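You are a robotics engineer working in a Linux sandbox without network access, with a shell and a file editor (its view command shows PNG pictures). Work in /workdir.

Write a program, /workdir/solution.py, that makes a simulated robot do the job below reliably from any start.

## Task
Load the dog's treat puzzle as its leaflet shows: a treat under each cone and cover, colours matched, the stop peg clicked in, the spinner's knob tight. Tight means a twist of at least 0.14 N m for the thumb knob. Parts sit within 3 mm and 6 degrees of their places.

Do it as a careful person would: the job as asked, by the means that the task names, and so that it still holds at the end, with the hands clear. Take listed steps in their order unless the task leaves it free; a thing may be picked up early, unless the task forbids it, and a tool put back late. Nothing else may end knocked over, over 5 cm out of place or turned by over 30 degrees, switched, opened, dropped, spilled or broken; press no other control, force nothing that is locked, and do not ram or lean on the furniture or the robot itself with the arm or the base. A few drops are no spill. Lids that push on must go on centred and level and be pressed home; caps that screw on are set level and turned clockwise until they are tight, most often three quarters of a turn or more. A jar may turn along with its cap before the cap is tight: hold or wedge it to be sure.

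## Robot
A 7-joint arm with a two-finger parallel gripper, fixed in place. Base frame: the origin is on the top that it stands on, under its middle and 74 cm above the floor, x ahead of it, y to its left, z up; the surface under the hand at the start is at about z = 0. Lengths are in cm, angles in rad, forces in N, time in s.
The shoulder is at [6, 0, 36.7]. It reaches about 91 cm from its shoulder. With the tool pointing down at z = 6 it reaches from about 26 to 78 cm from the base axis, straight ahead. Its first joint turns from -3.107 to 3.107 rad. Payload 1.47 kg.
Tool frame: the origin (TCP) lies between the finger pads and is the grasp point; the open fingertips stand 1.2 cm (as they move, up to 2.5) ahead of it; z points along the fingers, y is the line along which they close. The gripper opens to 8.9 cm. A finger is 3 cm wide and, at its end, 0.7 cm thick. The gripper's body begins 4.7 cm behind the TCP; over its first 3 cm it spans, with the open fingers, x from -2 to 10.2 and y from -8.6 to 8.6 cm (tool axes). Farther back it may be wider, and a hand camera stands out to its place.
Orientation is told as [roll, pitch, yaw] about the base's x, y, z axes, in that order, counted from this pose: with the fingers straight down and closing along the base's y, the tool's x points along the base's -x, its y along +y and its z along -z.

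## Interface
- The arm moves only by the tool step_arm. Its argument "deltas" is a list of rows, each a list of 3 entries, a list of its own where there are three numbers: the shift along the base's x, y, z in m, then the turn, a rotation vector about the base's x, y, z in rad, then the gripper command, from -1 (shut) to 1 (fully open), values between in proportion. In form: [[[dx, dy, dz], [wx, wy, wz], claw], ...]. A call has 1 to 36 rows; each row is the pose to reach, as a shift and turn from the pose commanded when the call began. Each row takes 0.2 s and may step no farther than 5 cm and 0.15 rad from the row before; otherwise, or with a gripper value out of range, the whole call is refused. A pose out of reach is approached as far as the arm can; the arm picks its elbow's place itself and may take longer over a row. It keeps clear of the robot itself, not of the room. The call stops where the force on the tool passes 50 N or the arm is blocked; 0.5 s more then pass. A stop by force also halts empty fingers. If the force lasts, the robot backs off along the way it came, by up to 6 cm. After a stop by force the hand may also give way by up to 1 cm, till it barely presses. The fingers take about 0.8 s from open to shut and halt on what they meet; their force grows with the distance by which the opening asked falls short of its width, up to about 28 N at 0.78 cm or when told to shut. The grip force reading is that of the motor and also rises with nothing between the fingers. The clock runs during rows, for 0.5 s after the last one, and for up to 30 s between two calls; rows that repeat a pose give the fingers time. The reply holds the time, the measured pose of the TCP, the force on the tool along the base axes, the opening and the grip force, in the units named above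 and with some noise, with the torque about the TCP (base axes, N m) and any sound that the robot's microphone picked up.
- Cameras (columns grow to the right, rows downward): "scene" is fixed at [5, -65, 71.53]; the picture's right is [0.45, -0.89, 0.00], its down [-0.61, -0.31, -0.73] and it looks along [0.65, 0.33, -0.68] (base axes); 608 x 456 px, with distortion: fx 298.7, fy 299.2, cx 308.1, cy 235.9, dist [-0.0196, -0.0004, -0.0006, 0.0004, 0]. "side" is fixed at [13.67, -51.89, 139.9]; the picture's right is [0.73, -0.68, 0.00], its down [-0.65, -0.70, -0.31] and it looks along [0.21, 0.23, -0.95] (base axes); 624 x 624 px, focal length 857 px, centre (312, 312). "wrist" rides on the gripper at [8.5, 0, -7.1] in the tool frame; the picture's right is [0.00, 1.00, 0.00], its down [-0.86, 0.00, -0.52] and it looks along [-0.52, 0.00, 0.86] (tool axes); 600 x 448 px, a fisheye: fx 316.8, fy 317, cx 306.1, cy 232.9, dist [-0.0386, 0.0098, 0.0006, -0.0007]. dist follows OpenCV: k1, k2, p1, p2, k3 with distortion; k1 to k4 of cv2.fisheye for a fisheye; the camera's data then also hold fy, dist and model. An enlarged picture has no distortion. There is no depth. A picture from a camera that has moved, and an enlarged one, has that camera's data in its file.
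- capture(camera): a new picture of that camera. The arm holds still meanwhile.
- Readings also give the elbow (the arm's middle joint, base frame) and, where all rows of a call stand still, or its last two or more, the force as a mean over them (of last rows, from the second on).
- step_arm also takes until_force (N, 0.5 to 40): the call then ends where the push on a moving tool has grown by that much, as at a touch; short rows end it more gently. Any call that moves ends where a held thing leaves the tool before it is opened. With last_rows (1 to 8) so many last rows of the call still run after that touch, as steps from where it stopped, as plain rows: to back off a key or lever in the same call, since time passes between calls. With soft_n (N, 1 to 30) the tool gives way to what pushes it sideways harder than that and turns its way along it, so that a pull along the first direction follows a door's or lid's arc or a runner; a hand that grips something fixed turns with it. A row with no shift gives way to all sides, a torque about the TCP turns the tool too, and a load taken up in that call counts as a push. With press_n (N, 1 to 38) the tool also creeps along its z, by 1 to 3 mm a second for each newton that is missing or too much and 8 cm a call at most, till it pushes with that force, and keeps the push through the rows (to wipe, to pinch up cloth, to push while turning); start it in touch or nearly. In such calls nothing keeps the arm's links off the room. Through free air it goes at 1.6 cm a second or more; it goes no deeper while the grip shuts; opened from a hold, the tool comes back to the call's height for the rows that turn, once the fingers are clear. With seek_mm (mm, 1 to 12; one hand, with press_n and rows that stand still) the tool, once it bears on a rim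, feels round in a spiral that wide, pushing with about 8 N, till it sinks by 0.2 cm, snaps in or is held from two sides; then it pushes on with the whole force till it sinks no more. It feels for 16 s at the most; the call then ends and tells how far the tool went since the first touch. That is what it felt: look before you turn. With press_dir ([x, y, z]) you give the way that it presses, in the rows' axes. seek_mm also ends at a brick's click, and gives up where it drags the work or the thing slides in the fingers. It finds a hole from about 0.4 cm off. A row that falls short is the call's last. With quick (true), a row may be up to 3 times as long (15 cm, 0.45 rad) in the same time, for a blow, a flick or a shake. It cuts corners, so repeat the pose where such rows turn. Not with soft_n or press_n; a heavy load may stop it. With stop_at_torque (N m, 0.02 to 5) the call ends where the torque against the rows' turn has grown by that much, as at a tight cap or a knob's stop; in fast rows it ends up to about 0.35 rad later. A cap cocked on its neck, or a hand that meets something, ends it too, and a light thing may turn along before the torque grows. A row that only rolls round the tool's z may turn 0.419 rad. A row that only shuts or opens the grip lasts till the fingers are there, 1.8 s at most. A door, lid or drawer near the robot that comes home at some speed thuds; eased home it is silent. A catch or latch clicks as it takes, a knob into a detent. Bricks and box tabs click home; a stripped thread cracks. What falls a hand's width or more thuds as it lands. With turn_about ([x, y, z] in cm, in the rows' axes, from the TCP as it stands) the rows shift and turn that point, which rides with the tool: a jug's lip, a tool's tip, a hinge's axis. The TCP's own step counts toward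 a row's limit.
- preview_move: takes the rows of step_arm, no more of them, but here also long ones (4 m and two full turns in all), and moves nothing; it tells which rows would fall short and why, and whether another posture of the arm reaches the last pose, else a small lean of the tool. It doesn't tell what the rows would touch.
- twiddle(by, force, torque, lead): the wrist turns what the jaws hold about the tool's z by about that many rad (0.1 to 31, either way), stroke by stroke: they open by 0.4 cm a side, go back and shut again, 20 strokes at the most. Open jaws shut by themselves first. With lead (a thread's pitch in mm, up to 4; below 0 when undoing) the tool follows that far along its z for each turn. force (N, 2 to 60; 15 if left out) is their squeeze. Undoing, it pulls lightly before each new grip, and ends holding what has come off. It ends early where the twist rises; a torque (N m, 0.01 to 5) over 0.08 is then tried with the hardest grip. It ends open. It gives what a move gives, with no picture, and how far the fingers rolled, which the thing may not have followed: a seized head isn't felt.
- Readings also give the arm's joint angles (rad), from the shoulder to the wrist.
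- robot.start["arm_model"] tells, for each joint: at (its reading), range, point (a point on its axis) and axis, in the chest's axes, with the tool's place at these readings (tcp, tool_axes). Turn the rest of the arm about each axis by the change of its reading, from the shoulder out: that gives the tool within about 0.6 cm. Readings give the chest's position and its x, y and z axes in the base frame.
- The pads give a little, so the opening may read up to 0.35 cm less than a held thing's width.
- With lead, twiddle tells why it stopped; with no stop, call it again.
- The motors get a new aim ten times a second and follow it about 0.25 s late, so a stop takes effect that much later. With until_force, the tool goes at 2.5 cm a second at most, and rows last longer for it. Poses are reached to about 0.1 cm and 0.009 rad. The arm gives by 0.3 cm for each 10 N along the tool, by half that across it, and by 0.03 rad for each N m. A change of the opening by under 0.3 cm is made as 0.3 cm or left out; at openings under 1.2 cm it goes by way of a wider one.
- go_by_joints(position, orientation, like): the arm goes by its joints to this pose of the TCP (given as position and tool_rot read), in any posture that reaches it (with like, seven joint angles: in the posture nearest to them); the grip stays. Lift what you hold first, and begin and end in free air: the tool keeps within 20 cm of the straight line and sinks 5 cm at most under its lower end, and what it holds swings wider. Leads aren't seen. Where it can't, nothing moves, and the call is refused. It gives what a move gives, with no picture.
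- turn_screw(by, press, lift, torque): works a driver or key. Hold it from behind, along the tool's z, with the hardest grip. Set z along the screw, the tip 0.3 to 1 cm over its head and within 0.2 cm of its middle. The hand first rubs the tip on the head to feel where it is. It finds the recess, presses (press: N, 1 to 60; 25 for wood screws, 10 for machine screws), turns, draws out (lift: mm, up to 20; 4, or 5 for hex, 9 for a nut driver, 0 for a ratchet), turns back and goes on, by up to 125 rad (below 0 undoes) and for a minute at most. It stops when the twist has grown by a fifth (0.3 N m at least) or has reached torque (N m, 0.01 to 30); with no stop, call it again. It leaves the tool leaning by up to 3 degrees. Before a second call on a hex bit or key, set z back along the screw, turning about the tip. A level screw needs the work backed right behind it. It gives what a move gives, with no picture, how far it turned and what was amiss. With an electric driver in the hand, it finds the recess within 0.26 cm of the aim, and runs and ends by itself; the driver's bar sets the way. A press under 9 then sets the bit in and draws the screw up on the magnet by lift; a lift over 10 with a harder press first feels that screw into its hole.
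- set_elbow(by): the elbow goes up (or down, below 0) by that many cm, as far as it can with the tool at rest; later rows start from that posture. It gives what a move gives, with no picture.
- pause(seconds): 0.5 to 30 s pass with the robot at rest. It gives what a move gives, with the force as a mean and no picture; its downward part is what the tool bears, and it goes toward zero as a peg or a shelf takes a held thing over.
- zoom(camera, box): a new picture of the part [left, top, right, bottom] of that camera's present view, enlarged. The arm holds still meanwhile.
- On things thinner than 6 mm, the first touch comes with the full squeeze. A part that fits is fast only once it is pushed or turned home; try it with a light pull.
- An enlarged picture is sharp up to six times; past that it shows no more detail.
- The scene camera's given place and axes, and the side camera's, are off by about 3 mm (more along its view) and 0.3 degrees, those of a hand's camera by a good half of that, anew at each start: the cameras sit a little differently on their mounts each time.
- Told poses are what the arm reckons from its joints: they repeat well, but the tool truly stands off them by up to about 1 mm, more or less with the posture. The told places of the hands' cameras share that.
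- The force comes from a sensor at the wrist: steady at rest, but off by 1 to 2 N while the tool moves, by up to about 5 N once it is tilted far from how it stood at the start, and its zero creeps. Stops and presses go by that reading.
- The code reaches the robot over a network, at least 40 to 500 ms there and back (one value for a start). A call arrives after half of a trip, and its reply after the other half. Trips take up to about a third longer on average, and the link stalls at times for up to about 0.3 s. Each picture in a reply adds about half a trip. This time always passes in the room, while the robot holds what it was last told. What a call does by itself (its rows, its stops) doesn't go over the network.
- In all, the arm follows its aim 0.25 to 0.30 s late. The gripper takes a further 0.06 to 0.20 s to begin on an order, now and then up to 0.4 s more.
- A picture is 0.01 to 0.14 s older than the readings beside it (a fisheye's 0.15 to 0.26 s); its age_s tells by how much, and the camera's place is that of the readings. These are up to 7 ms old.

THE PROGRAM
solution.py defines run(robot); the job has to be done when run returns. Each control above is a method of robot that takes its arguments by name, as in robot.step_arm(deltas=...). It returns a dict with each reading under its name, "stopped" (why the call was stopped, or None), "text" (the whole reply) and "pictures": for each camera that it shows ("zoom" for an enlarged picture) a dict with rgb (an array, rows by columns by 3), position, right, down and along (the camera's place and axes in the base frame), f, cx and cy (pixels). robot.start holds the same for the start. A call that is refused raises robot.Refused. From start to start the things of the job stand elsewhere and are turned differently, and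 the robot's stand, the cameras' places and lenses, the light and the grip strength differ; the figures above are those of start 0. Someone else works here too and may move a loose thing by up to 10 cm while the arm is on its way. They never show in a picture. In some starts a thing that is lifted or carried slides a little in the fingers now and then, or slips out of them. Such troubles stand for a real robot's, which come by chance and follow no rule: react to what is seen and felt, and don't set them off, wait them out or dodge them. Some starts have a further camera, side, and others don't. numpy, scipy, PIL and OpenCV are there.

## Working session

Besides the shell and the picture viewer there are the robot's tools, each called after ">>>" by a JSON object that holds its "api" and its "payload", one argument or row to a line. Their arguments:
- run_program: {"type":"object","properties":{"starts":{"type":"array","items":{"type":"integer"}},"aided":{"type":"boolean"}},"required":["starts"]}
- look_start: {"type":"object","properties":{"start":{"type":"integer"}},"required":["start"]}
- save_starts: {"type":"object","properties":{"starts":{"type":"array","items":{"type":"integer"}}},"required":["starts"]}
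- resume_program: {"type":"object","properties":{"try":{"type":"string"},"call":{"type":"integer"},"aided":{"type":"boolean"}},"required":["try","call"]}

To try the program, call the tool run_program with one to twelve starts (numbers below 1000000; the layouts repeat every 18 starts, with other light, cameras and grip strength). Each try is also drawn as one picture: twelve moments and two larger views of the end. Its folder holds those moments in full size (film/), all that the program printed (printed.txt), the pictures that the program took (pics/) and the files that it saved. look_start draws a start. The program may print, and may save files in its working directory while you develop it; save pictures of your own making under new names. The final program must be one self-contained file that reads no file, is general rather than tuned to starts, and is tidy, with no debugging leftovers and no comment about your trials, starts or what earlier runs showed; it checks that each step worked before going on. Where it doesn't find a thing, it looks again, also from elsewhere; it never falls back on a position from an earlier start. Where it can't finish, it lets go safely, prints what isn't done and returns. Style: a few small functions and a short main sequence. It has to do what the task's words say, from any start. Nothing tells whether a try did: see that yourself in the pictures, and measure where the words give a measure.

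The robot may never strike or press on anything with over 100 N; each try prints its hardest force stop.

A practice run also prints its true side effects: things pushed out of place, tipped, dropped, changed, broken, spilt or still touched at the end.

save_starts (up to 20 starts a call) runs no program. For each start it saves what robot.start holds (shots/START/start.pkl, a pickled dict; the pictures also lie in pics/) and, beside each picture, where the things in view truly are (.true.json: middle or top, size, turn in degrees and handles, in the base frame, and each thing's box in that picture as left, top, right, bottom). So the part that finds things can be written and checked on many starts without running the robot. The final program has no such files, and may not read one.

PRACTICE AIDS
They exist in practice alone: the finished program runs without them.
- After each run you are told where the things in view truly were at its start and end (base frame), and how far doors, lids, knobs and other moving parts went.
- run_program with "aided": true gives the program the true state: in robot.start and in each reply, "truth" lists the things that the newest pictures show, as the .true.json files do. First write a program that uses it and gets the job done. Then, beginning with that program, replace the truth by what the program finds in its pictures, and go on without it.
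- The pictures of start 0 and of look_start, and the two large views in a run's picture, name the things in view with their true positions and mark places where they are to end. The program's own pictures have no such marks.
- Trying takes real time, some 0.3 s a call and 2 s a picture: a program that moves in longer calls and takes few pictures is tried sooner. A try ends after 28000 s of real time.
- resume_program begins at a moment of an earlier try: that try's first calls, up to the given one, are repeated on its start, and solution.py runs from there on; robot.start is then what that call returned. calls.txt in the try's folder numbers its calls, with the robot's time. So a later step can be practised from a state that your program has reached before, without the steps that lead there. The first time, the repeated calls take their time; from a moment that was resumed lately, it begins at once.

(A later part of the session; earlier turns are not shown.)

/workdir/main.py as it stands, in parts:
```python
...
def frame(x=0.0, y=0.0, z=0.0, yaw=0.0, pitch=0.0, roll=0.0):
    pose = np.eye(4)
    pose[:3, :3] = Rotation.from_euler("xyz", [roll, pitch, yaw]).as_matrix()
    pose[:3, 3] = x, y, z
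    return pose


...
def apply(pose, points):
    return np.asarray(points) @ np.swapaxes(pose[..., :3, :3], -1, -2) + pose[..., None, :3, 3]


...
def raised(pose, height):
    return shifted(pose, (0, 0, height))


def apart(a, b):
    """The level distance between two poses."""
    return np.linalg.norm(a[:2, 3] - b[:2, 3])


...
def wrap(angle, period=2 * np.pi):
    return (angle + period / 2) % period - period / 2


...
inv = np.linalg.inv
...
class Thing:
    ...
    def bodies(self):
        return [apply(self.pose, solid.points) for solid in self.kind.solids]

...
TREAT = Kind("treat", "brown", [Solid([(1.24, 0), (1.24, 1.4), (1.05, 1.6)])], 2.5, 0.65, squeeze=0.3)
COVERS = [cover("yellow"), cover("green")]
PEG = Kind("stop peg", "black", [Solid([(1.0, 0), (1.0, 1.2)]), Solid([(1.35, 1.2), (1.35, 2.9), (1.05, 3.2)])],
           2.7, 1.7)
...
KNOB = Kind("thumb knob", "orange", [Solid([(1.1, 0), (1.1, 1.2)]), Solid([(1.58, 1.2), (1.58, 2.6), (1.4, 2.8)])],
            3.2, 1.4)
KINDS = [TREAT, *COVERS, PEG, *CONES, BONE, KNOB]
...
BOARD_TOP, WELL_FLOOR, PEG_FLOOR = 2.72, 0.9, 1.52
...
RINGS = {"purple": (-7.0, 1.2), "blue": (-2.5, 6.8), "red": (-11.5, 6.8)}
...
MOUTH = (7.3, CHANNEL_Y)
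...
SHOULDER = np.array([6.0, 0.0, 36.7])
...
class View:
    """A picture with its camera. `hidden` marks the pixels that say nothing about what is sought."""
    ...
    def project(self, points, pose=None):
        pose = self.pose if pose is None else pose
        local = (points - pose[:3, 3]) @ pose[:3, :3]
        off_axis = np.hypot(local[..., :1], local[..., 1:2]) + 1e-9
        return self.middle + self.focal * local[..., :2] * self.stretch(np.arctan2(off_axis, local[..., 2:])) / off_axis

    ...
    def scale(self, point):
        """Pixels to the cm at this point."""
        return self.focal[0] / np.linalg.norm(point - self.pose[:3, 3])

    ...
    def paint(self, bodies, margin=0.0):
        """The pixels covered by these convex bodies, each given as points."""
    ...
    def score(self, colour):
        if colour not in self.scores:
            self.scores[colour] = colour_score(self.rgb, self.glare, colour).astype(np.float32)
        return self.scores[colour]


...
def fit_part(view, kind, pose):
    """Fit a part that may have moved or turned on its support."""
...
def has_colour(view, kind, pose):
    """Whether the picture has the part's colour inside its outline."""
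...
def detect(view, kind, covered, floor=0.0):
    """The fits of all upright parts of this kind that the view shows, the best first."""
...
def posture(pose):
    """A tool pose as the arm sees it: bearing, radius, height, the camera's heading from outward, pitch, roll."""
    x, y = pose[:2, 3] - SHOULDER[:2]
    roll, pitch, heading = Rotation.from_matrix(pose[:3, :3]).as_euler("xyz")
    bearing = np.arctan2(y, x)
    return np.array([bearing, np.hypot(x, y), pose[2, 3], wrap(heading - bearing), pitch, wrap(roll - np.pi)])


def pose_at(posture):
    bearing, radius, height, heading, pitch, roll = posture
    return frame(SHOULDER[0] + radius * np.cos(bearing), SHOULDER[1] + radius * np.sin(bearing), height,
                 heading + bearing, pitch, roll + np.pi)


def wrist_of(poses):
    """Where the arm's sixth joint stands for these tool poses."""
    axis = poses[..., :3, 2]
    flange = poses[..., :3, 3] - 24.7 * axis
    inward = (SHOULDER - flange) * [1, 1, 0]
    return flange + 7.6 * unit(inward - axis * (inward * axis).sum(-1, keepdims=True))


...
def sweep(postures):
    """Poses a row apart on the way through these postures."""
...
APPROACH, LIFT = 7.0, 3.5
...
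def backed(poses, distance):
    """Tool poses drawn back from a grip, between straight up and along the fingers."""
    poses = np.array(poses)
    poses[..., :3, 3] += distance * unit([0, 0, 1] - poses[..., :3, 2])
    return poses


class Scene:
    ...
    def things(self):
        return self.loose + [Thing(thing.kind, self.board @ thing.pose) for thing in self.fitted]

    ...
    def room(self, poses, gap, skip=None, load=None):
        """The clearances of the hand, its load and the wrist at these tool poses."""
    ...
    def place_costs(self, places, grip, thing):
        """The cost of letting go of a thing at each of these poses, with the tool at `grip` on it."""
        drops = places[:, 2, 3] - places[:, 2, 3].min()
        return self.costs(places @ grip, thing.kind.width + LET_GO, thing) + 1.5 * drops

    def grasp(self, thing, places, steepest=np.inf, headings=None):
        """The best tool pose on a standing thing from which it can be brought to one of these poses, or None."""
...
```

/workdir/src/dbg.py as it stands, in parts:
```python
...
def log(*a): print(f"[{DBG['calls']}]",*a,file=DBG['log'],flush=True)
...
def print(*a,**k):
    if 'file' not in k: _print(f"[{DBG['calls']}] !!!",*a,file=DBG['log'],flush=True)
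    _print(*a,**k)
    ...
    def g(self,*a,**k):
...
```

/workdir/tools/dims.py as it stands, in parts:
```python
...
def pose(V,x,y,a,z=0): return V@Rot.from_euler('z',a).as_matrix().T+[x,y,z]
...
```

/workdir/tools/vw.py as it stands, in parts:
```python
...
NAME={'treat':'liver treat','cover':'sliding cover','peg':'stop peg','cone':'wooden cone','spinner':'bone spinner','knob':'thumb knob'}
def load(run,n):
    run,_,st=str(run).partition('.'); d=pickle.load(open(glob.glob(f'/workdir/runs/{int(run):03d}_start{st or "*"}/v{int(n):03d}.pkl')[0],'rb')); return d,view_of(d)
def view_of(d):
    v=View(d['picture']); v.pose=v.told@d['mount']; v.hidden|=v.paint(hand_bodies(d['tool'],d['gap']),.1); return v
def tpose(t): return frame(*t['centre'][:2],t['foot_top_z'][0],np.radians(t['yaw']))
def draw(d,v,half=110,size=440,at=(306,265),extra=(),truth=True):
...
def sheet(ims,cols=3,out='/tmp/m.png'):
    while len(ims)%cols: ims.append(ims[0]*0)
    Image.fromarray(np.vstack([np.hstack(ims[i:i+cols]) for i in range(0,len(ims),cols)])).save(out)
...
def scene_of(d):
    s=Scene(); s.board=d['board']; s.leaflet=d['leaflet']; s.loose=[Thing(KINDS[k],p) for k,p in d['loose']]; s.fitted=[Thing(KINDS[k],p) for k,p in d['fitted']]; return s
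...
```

```bash
cd /workdir && ls runs/025_start6/*.pkl | head -8; cat > tools/t_sv.py <<'E'
"""t_sv.py RUN.START: survey detections vs truth, with the reasons"""
import sys,glob; sys.path[:0]=['/workdir','/workdir/tools']
from vw import *
for a in sys.argv[1:]:
    r,st=a.split('.'); fs=sorted(glob.glob(f'/workdir/runs/{int(r):03d}_start{st}/v*.pkl'))
    ds=[pickle.load(open(f,'rb')) for f in fs[:9]]; late=[d for d in ds if d['leaflet'] is not None and np.any(d['mount']!=np.eye(4))][0]
    sv=[d for d in ds if d['board'] is not None and d['leaflet'] is None]
    ims=[]
    for d in sv:
        d['mount']=late['mount']; v=view_of(d); ims.append(np.pad(d['picture']['rgb'],((0,0),(0,4),(0,0))))
        for t in d['truth']:
            ks=[k for k in KINDS if NAME[k.name.split()[-1]]==t['name']]
            if ks:
                fits=[(fit_part(v,k,tpose(t)),k) for k in ks]; f,k=min(fits,key=lambda x:x[0].error)
                got=[g for g in detect(v,k,v.hidden) if apart(g.pose,tpose(t))<1]
                if not got or v.scale(f.pose[:3,3])<5.5: print(a,len(ims),k.name,t['centre'][:2],f'scale {v.scale(f.pose[:3,3]):.1f} n{f.hits} e{f.error:.3f} col',has_colour(v,k,f.pose),'px',v.project(f.pose[:3,3][None])[0],'got' if got else '')
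    Image.fromarray(np.hstack(ims)).save('/tmp/m.png')
E
OMP_NUM_THREADS=1 python3 tools/t_sv.py 25.7 25.10 25.5 25.6
```

```text
runs/025_start6/v004.pkl
runs/025_start6/v006.pkl
runs/025_start6/v008.pkl
runs/025_start6/v010.pkl
runs/025_start6/v012.pkl
runs/025_start6/v014.pkl
runs/025_start6/v017.pkl
runs/025_start6/v023.pkl
25.7 1 treat [27.1, -11.4] scale 6.3 n0 e0.300 col False px [325.88 404.05] 
25.7 1 treat [28.0, 11.4] scale 5.5 n0 e0.300 col False px [196.4  431.41] 
25.7 1 treat [25.6, -1.3] scale 5.9 n0 e0.300 col False px [269.43 428.2 ] 
25.7 1 purple cone [39.4, 13.4] scale 5.8 n0 e0.300 col False px [154.49 378.89] 
25.7 1 purple cone [31.3, 18.6] scale 5.3 n0 e0.300 col False px [155.12 421.96] 
25.7 1 purple cone [41.1, 3.3] scale 6.5 n49 e0.032 col True px [199.87 357.35] 
25.7 1 stop peg [63.9, -34.5] scale 6.9 n76 e0.025 col True px [382.87 114.4 ] 
25.7 1 thumb knob [74.3, -37.5] scale 6.3 n49 e0.146 col True px [372.37  51.61] 
25.7 2 treat [33.2, -6.5] scale 4.9 n0 e0.300 col False px [249.62 487.53] 
25.7 2 treat [27.1, -11.4] scale 4.8 n0 e0.300 col False px [290.28 496.8 ] 
25.7 2 treat [28.0, 11.4] scale 4.0 n0 e0.300 col False px [202.72 517.92] 
25.7 2 treat [34.7, -0.6] scale 4.7 n0 e0.300 col False px [221.47 490.39] 
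25.7 2 treat [25.6, -1.3] scale 4.4 n0 e0.300 col False px [254.04 513.21] 
25.7 2 purple cone [39.4, 13.4] scale 4.2 n0 e0.300 col False px [159.94 488.84] 
25.7 2 purple cone [31.3, 18.6] scale 3.9 n0 e0.300 col False px [171.46 513.81] 
25.7 2 purple cone [41.1, 3.3] scale 4.7 n0 e0.300 col False px [185.36 474.97] 
25.7 2 stop peg [63.9, -34.5] scale 7.4 n73 e0.067 col True px [271.29 278.13] 
25.7 2 thumb knob [74.3, -37.5] scale 7.4 n48 e0.143 col True px [247.39 199.08] 
25.7 3 yellow cover [69.4, -44.3] scale 4.8 n0 e0.300 col True px [576.87  54.9 ] 
25.7 3 green cover [59.4, -40.7] scale 5.3 n142 e0.092 col True px [565.84 101.38] got
25.7 3 spinner [78.8, -29.1] scale 5.2 n15 e0.045 col True px [509.13 -21.94] 
25.7 3 stop peg [63.9, -34.5] scale 5.5 n92 e0.041 col True px [542.24  66.01] 
25.7 3 thumb knob [74.3, -37.5] scale 5.0 n0 e0.300 col False px [549.95  17.65] 
25.10 1 treat [84.4, 18.7] scale 5.5 n46 e0.029 col True px [224.29   5.96] got
25.10 1 blue cone [84.6, 7.3] scale 5.7 n58 e0.056 col True px [291.84   3.88] 
25.10 1 yellow cover [16.8, 23.8] scale 5.6 n0 e0.300 col False px [167.28 408.6 ] 
25.10 1 yellow cover [32.6, 24.2] scale 6.4 n0 e0.300 col False px [156.86 322.14] 
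25.10 1 spinner [20.2, -2.8] scale 6.2 n0 e0.300 col True px [330.13 412.88] 
25.10 1 stop peg [21.8, 10.8] scale 6.3 n0 e0.300 col False px [241.69 397.92] 
25.10 1 thumb knob [27.0, 14.9] scale 6.5 n57 e0.126 col False px [212.15 365.75] 
25.10 2 treat [55.2, 26.7] scale 7.8 n0 e0.300 col False px [270.72 -77.54] 
25.10 2 treat [73.4, 15.6] scale 6.5 n0 e0.300 col False px [ 419.37 -132.97] 
25.10 2 treat [84.4, 18.7] scale 5.6 n0 e0.300 col False px [ 423.55 -177.36] 
25.10 2 treat [68.3, 20.1] scale 6.9 n0 e0.300 col False px [ 370.87 -128.17] 
25.10 2 treat [78.3, 5.7] scale 6.0 n0 e0.300 col False px [ 496.04 -109.7 ] 
25.10 2 purple cone [75.1, -5.7] scale 5.8 n0 e0.300 col False px [552.24 -44.81] 
25.10 2 purple cone [84.6, 7.3] scale 5.5 n0 e0.300 col False px [ 496.79 -136.02] 
25.10 2 purple cone [69.9, 2.7] scale 6.6 n0 e0.300 col False px [498.12 -63.49] 
25.10 2 stop peg [21.8, 10.8] scale 7.8 n69 e0.073 col True px [280.37 214.55] 
25.10 3 treat [55.2, 26.7] scale 6.2 n0 e0.300 col False px [153.68 348.24] 
25.10 3 yellow cover [16.8, 23.8] scale 4.3 n0 e0.300 col False px [193.84 505.83] 
25.10 3 yellow cover [32.6, 24.2] scale 5.0 n0 e0.300 col False px [181.41 457.22] 
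25.10 3 spinner [20.2, -2.8] scale 4.6 n0 e0.300 col False px [324.52 512.2 ] 
25.10 3 stop peg [21.8, 10.8] scale 4.6 n0 e0.300 col False px [254.89 503.82] 
25.10 3 thumb knob [27.0, 14.9] scale 4.9 n0 e0.300 col False px [232.44 485.7 ] 
25.5 1 blue cone [79.0, 36.7] scale 5.5 n50 e0.031 col True px [232.32   0.25] 
25.5 1 yellow cover [18.9, -10.1] scale 5.7 n0 e0.300 col False px [389.15 432.86] 
25.5 1 yellow cover [19.8, 6.5] scale 6.3 n0 e0.300 col False px [293.56 408.82] 
25.5 1 spinner [38.0, -20.2] scale 5.8 n0 e0.300 col False px [487.29 342.99] 
25.5 1 stop peg [24.9, -0.1] scale 6.5 n0 e0.300 col False px [346.18 393.27] 
25.5 1 thumb knob [34.6, -10.9] scale 6.4 n0 e0.300 col False px [433.92 352.61] 
25.5 2 treat [54.6, 35.7] scale 6.7 n0 e0.300 col False px [132.9  -72.96] 
25.5 2 treat [49.4, 41.9] scale 6.3 n0 e0.300 col False px [ 84.15 -38.43] 
25.5 2 treat [59.5, 46.0] scale 5.7 n0 e0.300 col False px [ 91.47 -98.03] 
25.5 2 treat [59.3, 32.2] scale 6.8 n0 e0.300 col False px [ 170.58 -101.86] 
25.5 2 treat [64.8, 34.4] scale 6.3 n0 e0.300 col False px [ 174.79 -132.42] 
25.5 2 purple cone [76.9, 28.5] scale 5.9 n0 e0.300 col False px [ 256.64 -184.81] 
25.5 2 purple cone [79.0, 36.7] scale 5.4 n0 e0.300 col False px [ 208.37 -193.67] 
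25.5 2 purple cone [68.9, 24.6] scale 6.6 n0 e0.300 col False px [ 258.81 -148.89] 
25.5 2 thumb knob [34.6, -10.9] scale 7.7 n48 e0.131 col True px [419.6  182.04] 
25.5 3 treat [49.4, 41.9] scale 6.9 n0 e0.300 col False px [186.52 299.98] 
25.5 3 yellow cover [18.9, -10.1] scale 4.2 n0 e0.300 col False px [378.65 520.58] 
25.5 3 yellow cover [19.8, 6.5] scale 4.7 n0 e0.300 col False px [310.79 504.68] 
25.5 3 spinner [38.0, -20.2] scale 4.4 n0 e0.300 col False px [469.16 470.65] 
25.5 3 stop peg [24.9, -0.1] scale 4.7 n0 e0.300 col False px [353.94 498.53] 
25.5 3 thumb knob [34.6, -10.9] scale 4.7 n0 e0.300 col False px [426.9  477.41] 
25.6 1 treat [27.3, -14.3] scale 5.9 n0 e0.300 col False px [364.88 422.68] 
25.6 1 treat [37.9, 6.2] scale 6.3 n21 e0.020 col True px [220.55 391.27] 
25.6 1 treat [24.7, 1.4] scale 5.6 n0 e0.300 col False px [272.75 449.02] 
25.6 1 treat [30.6, -7.9] scale 6.2 n0 e0.300 col False px [321.94 415.48] 
25.6 1 purple cone [43.2, 12.4] scale 6.2 n0 e0.300 col False px [176.21 362.34] 
25.6 1 purple cone [32.5, 14.8] scale 5.6 n0 e0.300 col False px [184.46 418.44] 
25.6 1 stop peg [69.7, -32.2] scale 6.6 n62 e0.091 col True px [432.18 132.32] 
25.6 1 thumb knob [72.4, -44.8] scale 5.7 n72 e0.129 col False px [493.85 111.36] 
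25.6 2 treat [27.3, -14.3] scale 4.7 n0 e0.300 col False px [330.58 505.16] 
25.6 2 treat [37.9, 6.2] scale 4.6 n0 e0.300 col False px [212.01 493.8 ] 
25.6 2 treat [24.7, 1.4] scale 4.2 n0 e0.300 col False px [264.53 525.3 ] 
25.6 2 treat [34.7, -16.8] scale 5.1 n0 e0.300 col False px [328.82 482.04] 
25.6 2 treat [30.6, -7.9] scale 4.7 n0 e0.300 col False px [293.15 504.22] 
25.6 2 purple cone [43.2, 12.4] scale 4.5 n0 e0.300 col False px [173.05 479.46] 
25.6 2 purple cone [32.5, 14.8] scale 4.1 n0 e0.300 col False px [192.87 511.21] 
25.6 2 purple cone [44.7, 4.2] scale 4.9 n0 e0.300 col False px [201.75 470.97] 
25.6 2 thumb knob [72.4, -44.8] scale 7.1 n53 e0.133 col True px [411.82 223.85] 
25.6 3 treat [27.3, -14.3] scale 6.3 n2 e0.001 col True px [419.58 308.08] 
25.6 3 yellow cover [64.9, -47.3] scale 4.6 n56 e0.025 col True px [598.09 127.07] got
25.6 3 green cover [64.8, -35.8] scale 5.2 n120 e0.113 col True px [565.64 106.86] got
25.6 3 spinner [78.2, -28.4] scale 5.1 n47 e0.123 col True px [540.94  20.75] 
25.6 3 stop peg [69.7, -32.2] scale 5.3 n85 e0.087 col True px [552.86  73.37] 
25.6 3 thumb knob [72.4, -44.8] scale 4.6 n0 e0.300 col False px [594.57  85.91] 
```

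View /tmp/m.png

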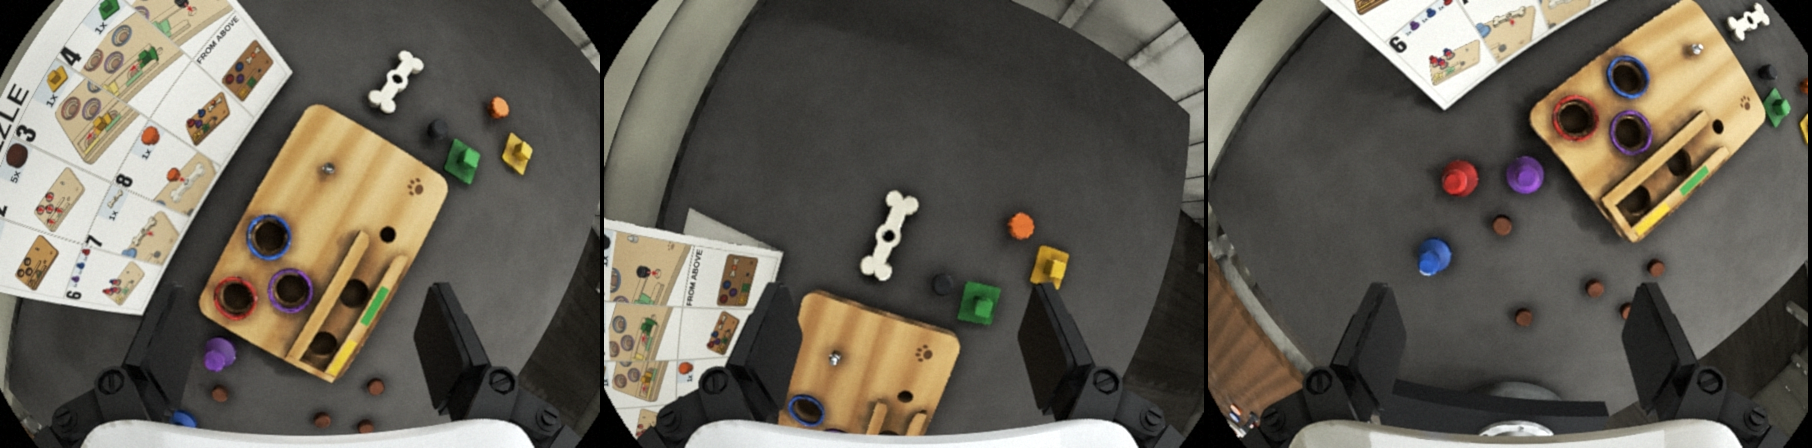

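```bash
cd /workdir && cat > /tmp/r1.py <<'E'
import sys; sys.path[:0]=['/workdir','/workdir/tools']
from vw import *
def why(s,start,goal,gap,load):
    end=posture(goal); r=s.room(np.array([pose_at(start),goal]),gap,load=load); least=min(1.5,r.min()-.1); print('start',start,'end',end,'least',least,'ends',r.min(0))
    names=['table','stand','easel','wall','board']+[t.kind.name for t in s.things()]
    for height in (0,10,15,24,38):
        for radii in ((0,100),(28,64),(38,55)):
            ends=np.array([start,start,start,end,end,end]); ends[1:5,2]=np.maximum(ends[1:5,2],height); ends[2:4,1]=np.clip(ends[2:4,1],*radii)
            poses=np.array(sweep(ends)+[goal]*2); st=np.linalg.norm(wrist_of(poses)-SHOULDER,axis=1); r=s.room(poses,gap,load=load); i,j=np.unravel_index(r.argmin(),r.shape)
            print(height,radii,f'stretch {st.min():.1f} {st.max():.1f} room {r.min():.2f} {names[i]} at',posture(poses[j]))
d,v=load('25.7',45); s=scene_of(d); th=min([t for t in s.loose if t.kind is TREAT],key=lambda t:apart(t.pose,d['tool']))
places=(np.array([raised(frame(*RINGS['purple'],WELL_FLOOR),x) for x in (1.6,2,2.5,3.1,3.8)])[:,None]@TREAT.turns).reshape(-1,4,4)
g=s.grasp(th,s.board@places); s.loose.remove(th); L=Thing(TREAT,inv(g)@th.pose); c=s.place_costs(s.board@places,inv(L.pose),L)
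why(s,posture(backed(g,LIFT)),raised(s.board@places[c.argmin()]@inv(L.pose),3),2.41,L)
d,v=load('25.5',88); s=scene_of(d); th=[t for t in s.loose if t.kind is COVERS[0]][0]; th.pose=th.pose@frame(yaw=np.pi/2)
g=s.grasp(th,s.board@frame(*MOUTH,BOARD_TOP)@th.kind.turns); why(s,posture(d['tool']),backed(g,APPROACH),4.2,None)
E
OMP_NUM_THREADS=1 python3 /tmp/r1.py
```

```text
start [ 0.49 25.04  6.62  0.01  0.14  0.  ] end [-0.32 42.23  9.53 -0.08  0.14  0.  ] least 1.5 ends [1.88 2.84]
0 (0, 100) stretch 22.7 38.2 room -0.34 purple cone at [ 0.05 34.3   8.19 -0.04  0.14  0.  ]
0 (28, 64) stretch 24.3 38.2 room -0.57 purple cone at [ 0.12 34.57  7.97 -0.03  0.14  0.  ]
0 (38, 55) stretch 24.0 38.2 room -0.80 red cone at [ 0.42 38.35  6.87  0.01  0.14  0.  ]
10 (0, 100) stretch 21.0 38.2 room 1.28 stand at [ 0.49 25.04 10.    0.01  0.14  0.  ]
10 (28, 64) stretch 21.0 38.2 room 1.28 stand at [ 0.49 25.04 10.    0.01  0.14  0.  ]
10 (38, 55) stretch 21.0 38.2 room 1.28 stand at [ 0.49 25.04 10.    0.01  0.14  0.  ]
15 (0, 100) stretch 21.0 38.3 room 0.95 stand at [ 0.49 25.04 12.21  0.01  0.14  0.  ]
15 (28, 64) stretch 21.0 38.3 room 0.95 stand at [ 0.49 25.04 12.21  0.01  0.14  0.  ]
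15 (38, 55) stretch 21.0 38.3 room 0.95 stand at [ 0.49 25.04 12.21  0.01  0.14  0.  ]
24 (0, 100) stretch 21.0 40.2 room 0.93 stand at [ 0.49 25.04 12.42  0.01  0.14  0.  ]
24 (28, 64) stretch 21.0 40.2 room 0.93 stand at [ 0.49 25.04 12.42  0.01  0.14  0.  ]
24 (38, 55) stretch 21.0 40.2 room 0.93 stand at [ 0.49 25.04 12.42  0.01  0.14  0.  ]
38 (0, 100) stretch 21.0 46.6 room 0.94 stand at [ 0.49 25.04 12.33  0.01  0.14  0.  ]
38 (28, 64) stretch 21.0 46.6 room 0.94 stand at [ 0.49 25.04 12.33  0.01  0.14  0.  ]
38 (38, 55) stretch 21.0 46.6 room 0.94 stand at [ 0.49 25.04 12.33  0.01  0.14  0.  ]
start [-0.49 17.36 11.07 -2.07 -0.64 -0.01] end [-0.7  19.39 10.88  2.84 -0.77  0.  ] least 1.5 ends [1.6  2.54]
0 (0, 100) stretch 6.7 30.8 room -12.80 stand at [-0.56 18.02 11.01 -0.47 -0.68 -0.  ]
0 (28, 64) stretch 12.5 39.3 room -8.76 stand at [-0.58 28.   10.99  0.02 -0.69 -0.  ]
0 (38, 55) stretch 20.0 49.2 room -0.97 stand at [-0.58 38.   10.99  0.02 -0.69 -0.  ]
10 (0, 100) stretch 6.7 30.8 room -12.80 stand at [-0.56 18.02 11.01 -0.47 -0.68 -0.  ]
10 (28, 64) stretch 12.5 39.3 room -8.76 stand at [-0.58 28.   10.99  0.02 -0.69 -0.  ]
10 (38, 55) stretch 20.0 49.2 room -0.97 stand at [-0.58 38.   10.99  0.02 -0.69 -0.  ]
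15 (0, 100) stretch 2.8 30.8 room -12.80 stand at [-0.56 18.02 15.   -0.47 -0.68 -0.  ]
15 (28, 64) stretch 9.6 39.2 room -9.75 stand at [-0.58 28.   15.    0.02 -0.69 -0.  ]
15 (38, 55) stretch 18.0 49.1 room -1.79 stand at [-0.58 38.   15.    0.02 -0.69 -0.  ]
24 (0, 100) stretch 3.8 32.3 room -10.06 stand at [-0.58 18.22 24.    0.02 -0.69 -0.  ]
24 (28, 64) stretch 6.5 40.4 room -7.12 stand at [-0.58 28.   24.    0.02 -0.69 -0.  ]
24 (38, 55) stretch 16.4 50.1 room -3.63 stand at [-0.58 38.   24.    0.02 -0.69 -0.  ]
38 (0, 100) stretch 15.9 39.0 room -2.87 stand at [-0.58 18.22 38.    0.02 -0.69 -0.  ]
38 (28, 64) stretch 16.7 46.0 room -0.40 stand at [-0.58 28.   38.    0.02 -0.69 -0.  ]
38 (38, 55) stretch 21.1 54.7 room 1.11 stand at [-0.49 17.36 14.06 -2.07 -0.64 -0.01]
```

```bash
cd /workdir && cat > tools/t_col.py <<'E'
"""t_col.py NAME globs: hue/sat/value of a part inside its true outline"""
import sys,glob; sys.path[:0]=['/workdir','/workdir/tools']
from vw import *
k=[k for k in KINDS if sys.argv[1] in k.name][0]
for r in sum((sorted(glob.glob('/workdir/runs/'+g)) for g in sys.argv[2:]),[]):
    rows=[]
    for f in sorted(glob.glob(r+'/v*.pkl'))[:7]:
        d=pickle.load(open(f,'rb')); v=view_of(d)
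        for t in d['truth'] or []:
            if t['name']==NAME[k.name.split()[-1]] and t['foot_top_z'][0]<.3:
                m=v.paint(Thing(k,tpose(t)).bodies()); 
                if m.sum()<100 or (m&v.hidden).any(): continue
                m=cv2.erode(m.astype(np.uint8),np.ones((4,4)))>0; hsv=cv2.cvtColor(v.rgb,cv2.COLOR_RGB2HSV)[m]; hsv[:,0]=wrap(hsv[:,0]-30,360)+30
                rows.append(np.concatenate([np.percentile(hsv[:,0],[15,50,85]),100*np.percentile(hsv[:,1],[15,50,85]),np.percentile(hsv[:,2],[15,50,85])]))
    if rows: rows=np.array(rows); print(r[-11:],len(rows),'min',rows.min(0).astype(int),'max',rows.max(0).astype(int))
E
export OMP_NUM_THREADS=1; python3 tools/t_col.py knob '019*' '025*'; python3 tools/t_col.py treat '019*' '025*'; ls shots | wc -l
```

```text
/019_start1 2 min [ 21  23  23  59  61  78  66 209 211] max [ 22  24  25  75  77  83 203 210 216]
/019_start2 4 min [ 20  23  23  40  53  64  57 131 210] max [ 22  26  35  69  78  84 159 216 245]
/019_start3 2 min [ 22  23  24  53  60  70 111 204 212] max [ 23  24  25  70  75  76 190 211 214]
/019_start4 4 min [ 20  26  27  37  44  69  74 233 242] max [ 25  39  48  71  74  79 220 246 247]
025_start10 4 min [ 20  22  29  54  58  72  78 132 233] max [ 24  29  31  68  72  82 173 248 257]
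/025_start5 1 min [ 29  31  32  57  59  63 169 194 197] max [ 29  31  32  57  59  63 169 194 197]
/025_start6 2 min [ 20  21  21  51  54  74 120 213 217] max [ 21  27  28  68  73  78 192 219 227]
/025_start7 4 min [ 20  22  24  47  66  79  69 147 202] max [ 23  28  36  75  79  83 201 220 249]
/025_start8 4 min [ 20  22  23  43  51  71 110 212 230] max [ 21  30  38  70  79  81 189 232 237]
/025_start9 1 min [ 27  31  32  66  71  71 162 221 224] max [ 27  31  32  66  71  71 162 221 224]
/019_start1 18 min [15 16 17 16 45 49 17 41 73] max [ 17  18  32  48  53  70  50 108 159]
/019_start2 18 min [14 16 17  8 43 48 27 65 77] max [ 17  18  19  46  51  56 102 126 131]
/019_start3 20 min [12 15 17 21 47 49 19 68 75] max [ 16  18  34  47  52  64  97 135 167]
/019_start4 18 min [ 14  15  16  31  45  49  25  69 104] max [ 16  17  20  47  52  64 101 143 167]
025_start10 21 min [15 16 17 34 47 50 23 62 96] max [ 17  18  20  51  53  64  94 125 150]
/025_start5 19 min [11 16 16 16 49 52 18 37 62] max [ 16  17  19  51  54  69  87 100 111]
/025_start6 18 min [14 16 17 33 47 50 21 55 80] max [ 16  17  20  46  52  65  64 111 136]
/025_start7 20 min [14 16 17 35 48 51 23 57 68] max [ 18  21  38  49  53  64  71 125 189]
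/025_start8 16 min [13 15 17 20 45 50 28 78 95] max [ 16  18  20  48  51  58  94 134 157]
/025_start9 21 min [16 16 18 34 48 50 30 73 84] max [ 17  18  19  50  53  65  70 121 130]
36
```

```bash
cd /workdir && cat > /tmp/k1.py <<'E'
import sys; sys.path[:0]=['/workdir','/workdir/tools']
from vw import *
ims=[];sc=[]
for r,n,late in (('25.7',4,17),('25.7',6,17),('25.6',6,17),('25.5',6,17)):
    d,_=load(r,n); d['mount']=load(r,late)[0]['mount']; v=view_of(d)
    t=[t for t in d['truth'] if t['name']=='thumb knob'][0]; at=v.project(tpose(t)[:3,3][None]+[0,0,1.4])[0]
    f=fit_part(v,KNOB,tpose(t)); print(f.error,f.pose[:3,3]-tpose(t)[:3,3],t)
    ims.append(draw(d,v,24,300,at,[(KNOB.solids,f.pose,(255,0,255))],truth=False))
    v.picture=dict(v.picture,rgb=np.repeat(np.clip(v.score('orange')*330,0,255)[...,None],3,2)); sc.append(draw(d,v,24,300,at))
sheet(ims+sc,4)
E
OMP_NUM_THREADS=1 python3 /tmp/k1.py
```

```text
0.14577544330333828 [-0.09 -0.13  0.  ] {'name': 'thumb knob', 'centre': [74.3, -37.5, 1.4], 'size': [3.3, 3.3, 2.8], 'yaw': -29.0, 'tilt': 0, 'foot_top_z': [0.0, 2.8]}
0.14310881626710747 [ 0.11 -0.25  0.  ] {'name': 'thumb knob', 'centre': [74.3, -37.5, 1.4], 'size': [3.3, 3.3, 2.8], 'yaw': -29.0, 'tilt': 0, 'foot_top_z': [0.0, 2.8]}
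0.13290510220979476 [0.18 0.13 0.  ] {'name': 'thumb knob', 'centre': [72.4, -44.8, 1.4], 'size': [3.3, 3.3, 2.8], 'yaw': -72.0, 'tilt': 0, 'foot_top_z': [0.0, 2.8]}
0.1312832811166356 [-0.29  0.03  0.  ] {'name': 'thumb knob', 'centre': [34.6, -10.9, 1.4], 'size': [3.3, 3.3, 2.8], 'yaw': -149.0, 'tilt': 0, 'foot_top_z': [0.0, 2.8]}
```

View /tmp/m.png

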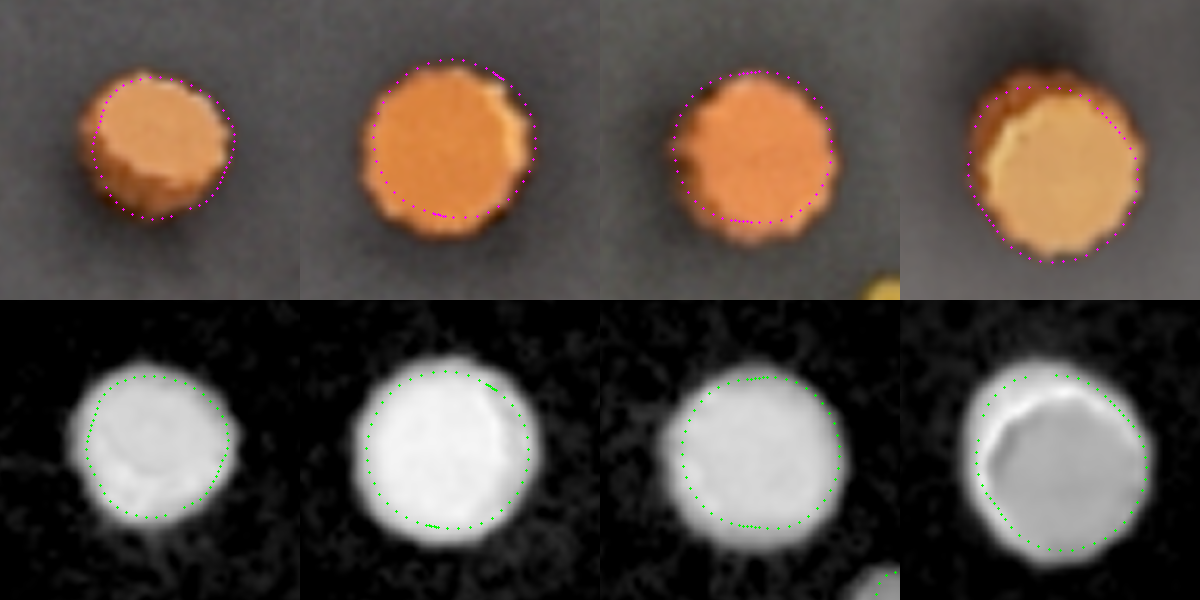

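```bash
cd /workdir && cat > /tmp/k2.py <<'E'
import sys; sys.path[:0]=['/workdir','/workdir/tools']
from vw import *
ims=[];sc=[]
for r,n,late,pt in (('25.7',6,17,None),('25.6',4,17,None),('25.6',6,17,None),('25.10',6,17,None),('25.10',8,17,(70.3,.6,0))):
    d,_=load(r,n); d['mount']=load(r,late)[0]['mount']; v=view_of(d)
    P=frame(*pt) if pt else tpose([t for t in d['truth'] if t['name']=='stop peg'][0]); at=v.project(P[:3,3][None]+[0,0,1.4])[0]
    f=fit_part(v,PEG,P); print(f.error,f.hits,f.pose[:3,3]-P[:3,3])
    ims.append(draw(d,v,45,260,at,[(PEG.solids,f.pose,(255,0,255))],truth=False))
    s=v.score('black'); v.picture=dict(v.picture,rgb=np.repeat(np.clip((s-np.median(s)+.5)*130,0,255)[...,None],3,2)); sc.append(draw(d,v,45,260,at,truth=False))
sheet(ims+sc,5)
E
OMP_NUM_THREADS=1 python3 /tmp/k2.py
```

```text
0.06671732689223334 73 [-0.08  0.1   0.  ]
0.0914852868127049 62 [-0.07  0.27  0.  ]
0.07370651215360448 77 [0.   0.49 0.  ]
0.07260495129881538 69 [-0.21 -0.05  0.  ]
0.09185400506647975 59 [ 0.04 -0.07  0.  ]
```

View /tmp/m.png

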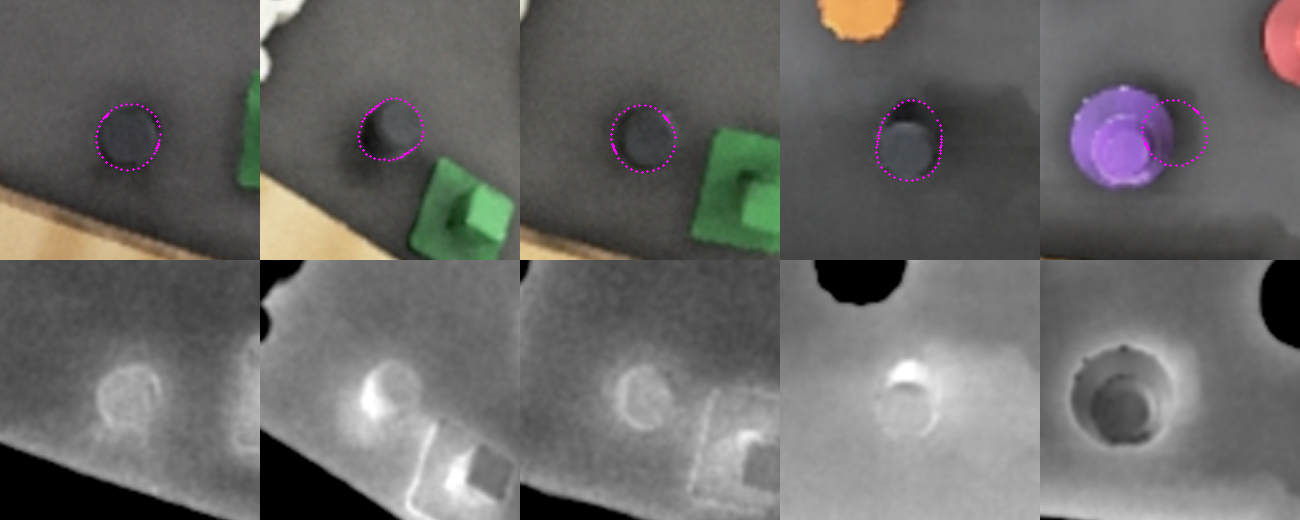

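```bash
cd /workdir && cat > /tmp/k3.py <<'E'
import sys,glob; sys.path[:0]=['/workdir','/workdir/tools']
from vw import *
for r in sorted(glob.glob('/workdir/runs/019*')+glob.glob('/workdir/runs/025*')):
    ds=[pickle.load(open(f,'rb')) for f in sorted(glob.glob(r+'/v*.pkl'))]; mount=ds[-1]['mount']; rows=[]
    for d in ds:
        d['mount']=mount
        ts=[t for t in d['truth'] or [] if t['name']=='stop peg' and t['foot_top_z'][0]<.2]
        if not ts: continue
        v=View(d['picture']); v.pose=v.told@mount; P=tpose(ts[0]); px=v.project(P[:3,3][None])[0]
        if np.hypot(*(px-v.middle))>230 or px[1]>300 or v.scale(P[:3,3])<6: continue
        top=v.paint([apply(P,PEG.solids[1].points[PEG.solids[1].points[:,2]>3]*[.8,.8,1])]); m=v.paint(Thing(PEG,P).bodies(),.3); ring=v.paint(Thing(PEG,P).bodies(),1.5)&~m
        L=np.log(v.rgb+4); ring&=np.ptp(L,axis=2)<.3
        a=np.median(L[top],0); b=np.median(L[ring],0); br=L[...,2]-L[...,0]
        rows.append([v.scale(P[:3,3]),np.exp(b[1]),a[0]-b[0],a[2]-a[0]-b[2]+b[0],a[1]-a[0]-b[1]+b[0],br[ring].std(),b[2]-b[0]])
        if len(rows)>7: break
    rows=np.array(rows); print(r[-11:],len(rows),'min',rows.min(0),'max',rows.max(0))
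print('scale, table, dlogR, d(B-R), d(G-R), noise(B-R), table B-R')
E
OMP_NUM_THREADS=1 python3 /tmp/k3.py
```

```text
/019_start1 6 min [ 6.64 55.98 -0.65  0.09  0.04  0.01 -0.  ] max [16.05 90.83 -0.03  0.12  0.05  0.01  0.  ]
/019_start2 8 min [ 6.66 49.9  -0.6   0.11  0.04  0.01 -0.02] max [15.52 86.65  0.1   0.13  0.06  0.04 -0.  ]
/019_start3 7 min [ 6.83 52.77 -0.5   0.09  0.04  0.02 -0.01] max [15.65 88.67 -0.16  0.12  0.05  0.09  0.03]
/019_start4 8 min [ 6.72 66.24 -0.48  0.09  0.04  0.01 -0.01] max [ 13.16 118.81  -0.13   0.13   0.06   0.01   0.  ]
025_start10 6 min [ 7.77 53.75 -0.24  0.09  0.03  0.01 -0.03] max [11.77 66.    0.04  0.15  0.06  0.03 -0.01]
/025_start5 2 min [ 7.8  55.31 -0.02  0.11  0.04  0.01  0.  ] max [ 8.35 55.39  0.16  0.12  0.04  0.03  0.01]
/025_start6 5 min [ 6.58 50.63 -0.28  0.1   0.03  0.02 -0.  ] max [10.94 69.2  -0.1   0.13  0.05  0.03  0.01]
/025_start7 6 min [ 6.88 55.27 -0.58  0.1   0.03  0.02 -0.01] max [15.83 96.5  -0.09  0.13  0.05  0.08  0.01]
/025_start8 8 min [ 6.86 60.2  -0.52  0.1   0.04  0.02 -0.02] max [ 15.58 105.49  -0.14   0.13   0.06   0.08   0.  ]
/025_start9 6 min [ 7.76 68.15 -0.62  0.09  0.04  0.01 -0.01] max [15.94 86.62 -0.28  0.12  0.05  0.01  0.01]
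scale, table, dlogR, d(B-R), d(G-R), noise(B-R), table B-R
```

```bash
cd /workdir && cat > /tmp/k2.py <<'E'
import sys,glob; sys.path[:0]=['/workdir','/workdir/tools']
from vw import *
def black(rgb):
    rgb=cv2.GaussianBlur(rgb,(0,0),.7)
    tint=np.log(rgb[...,2]+4)-np.log(rgb[...,0]+4)
    return 4*np.interp(tint,[-.05,.13,.2,.3],[-.05,.13,.13,0])
ims=[];sc=[]
def hover(r):
    for l in open(f"/workdir/runs/{int(r.split('.')[0]):03d}_start{r.split('.')[1]}/log.txt"):
        if 'measure: stop peg' in l: return int(l[1:l.index(']')])
for r,n,late,pt,h in (('25.7',6,17,None,45),('25.6',4,17,None,45),('25.10',6,17,None,45),('25.10',8,17,(70.3,.6,0),45),('25.7',hover('25.7'),17,None,90),('25.9',hover('25.9'),20,None,90)):
    d,_=load(r,n); d['mount']=pickle.load(open(sorted(glob.glob(f"/workdir/runs/025_start{r[3:]}/v*.pkl"))[-1],'rb'))['mount']; v=view_of(d)
    P=frame(*pt) if pt else tpose([t for t in d['truth'] if t['name']=='stop peg'][0]); at=v.project(P[:3,3][None]+[0,0,1.4])[0]
    ims.append(draw(d,v,h,240,at,truth=False))
    s=black(v.rgb); v.picture=dict(v.picture,rgb=np.repeat(np.clip((s+.2)*330,0,255)[...,None],3,2)); sc.append(draw(d,v,h,240,at))
sheet(ims+sc,6)
E
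OMP_NUM_THREADS=1 python3 /tmp/k2.py
```

```text
(no output)
```

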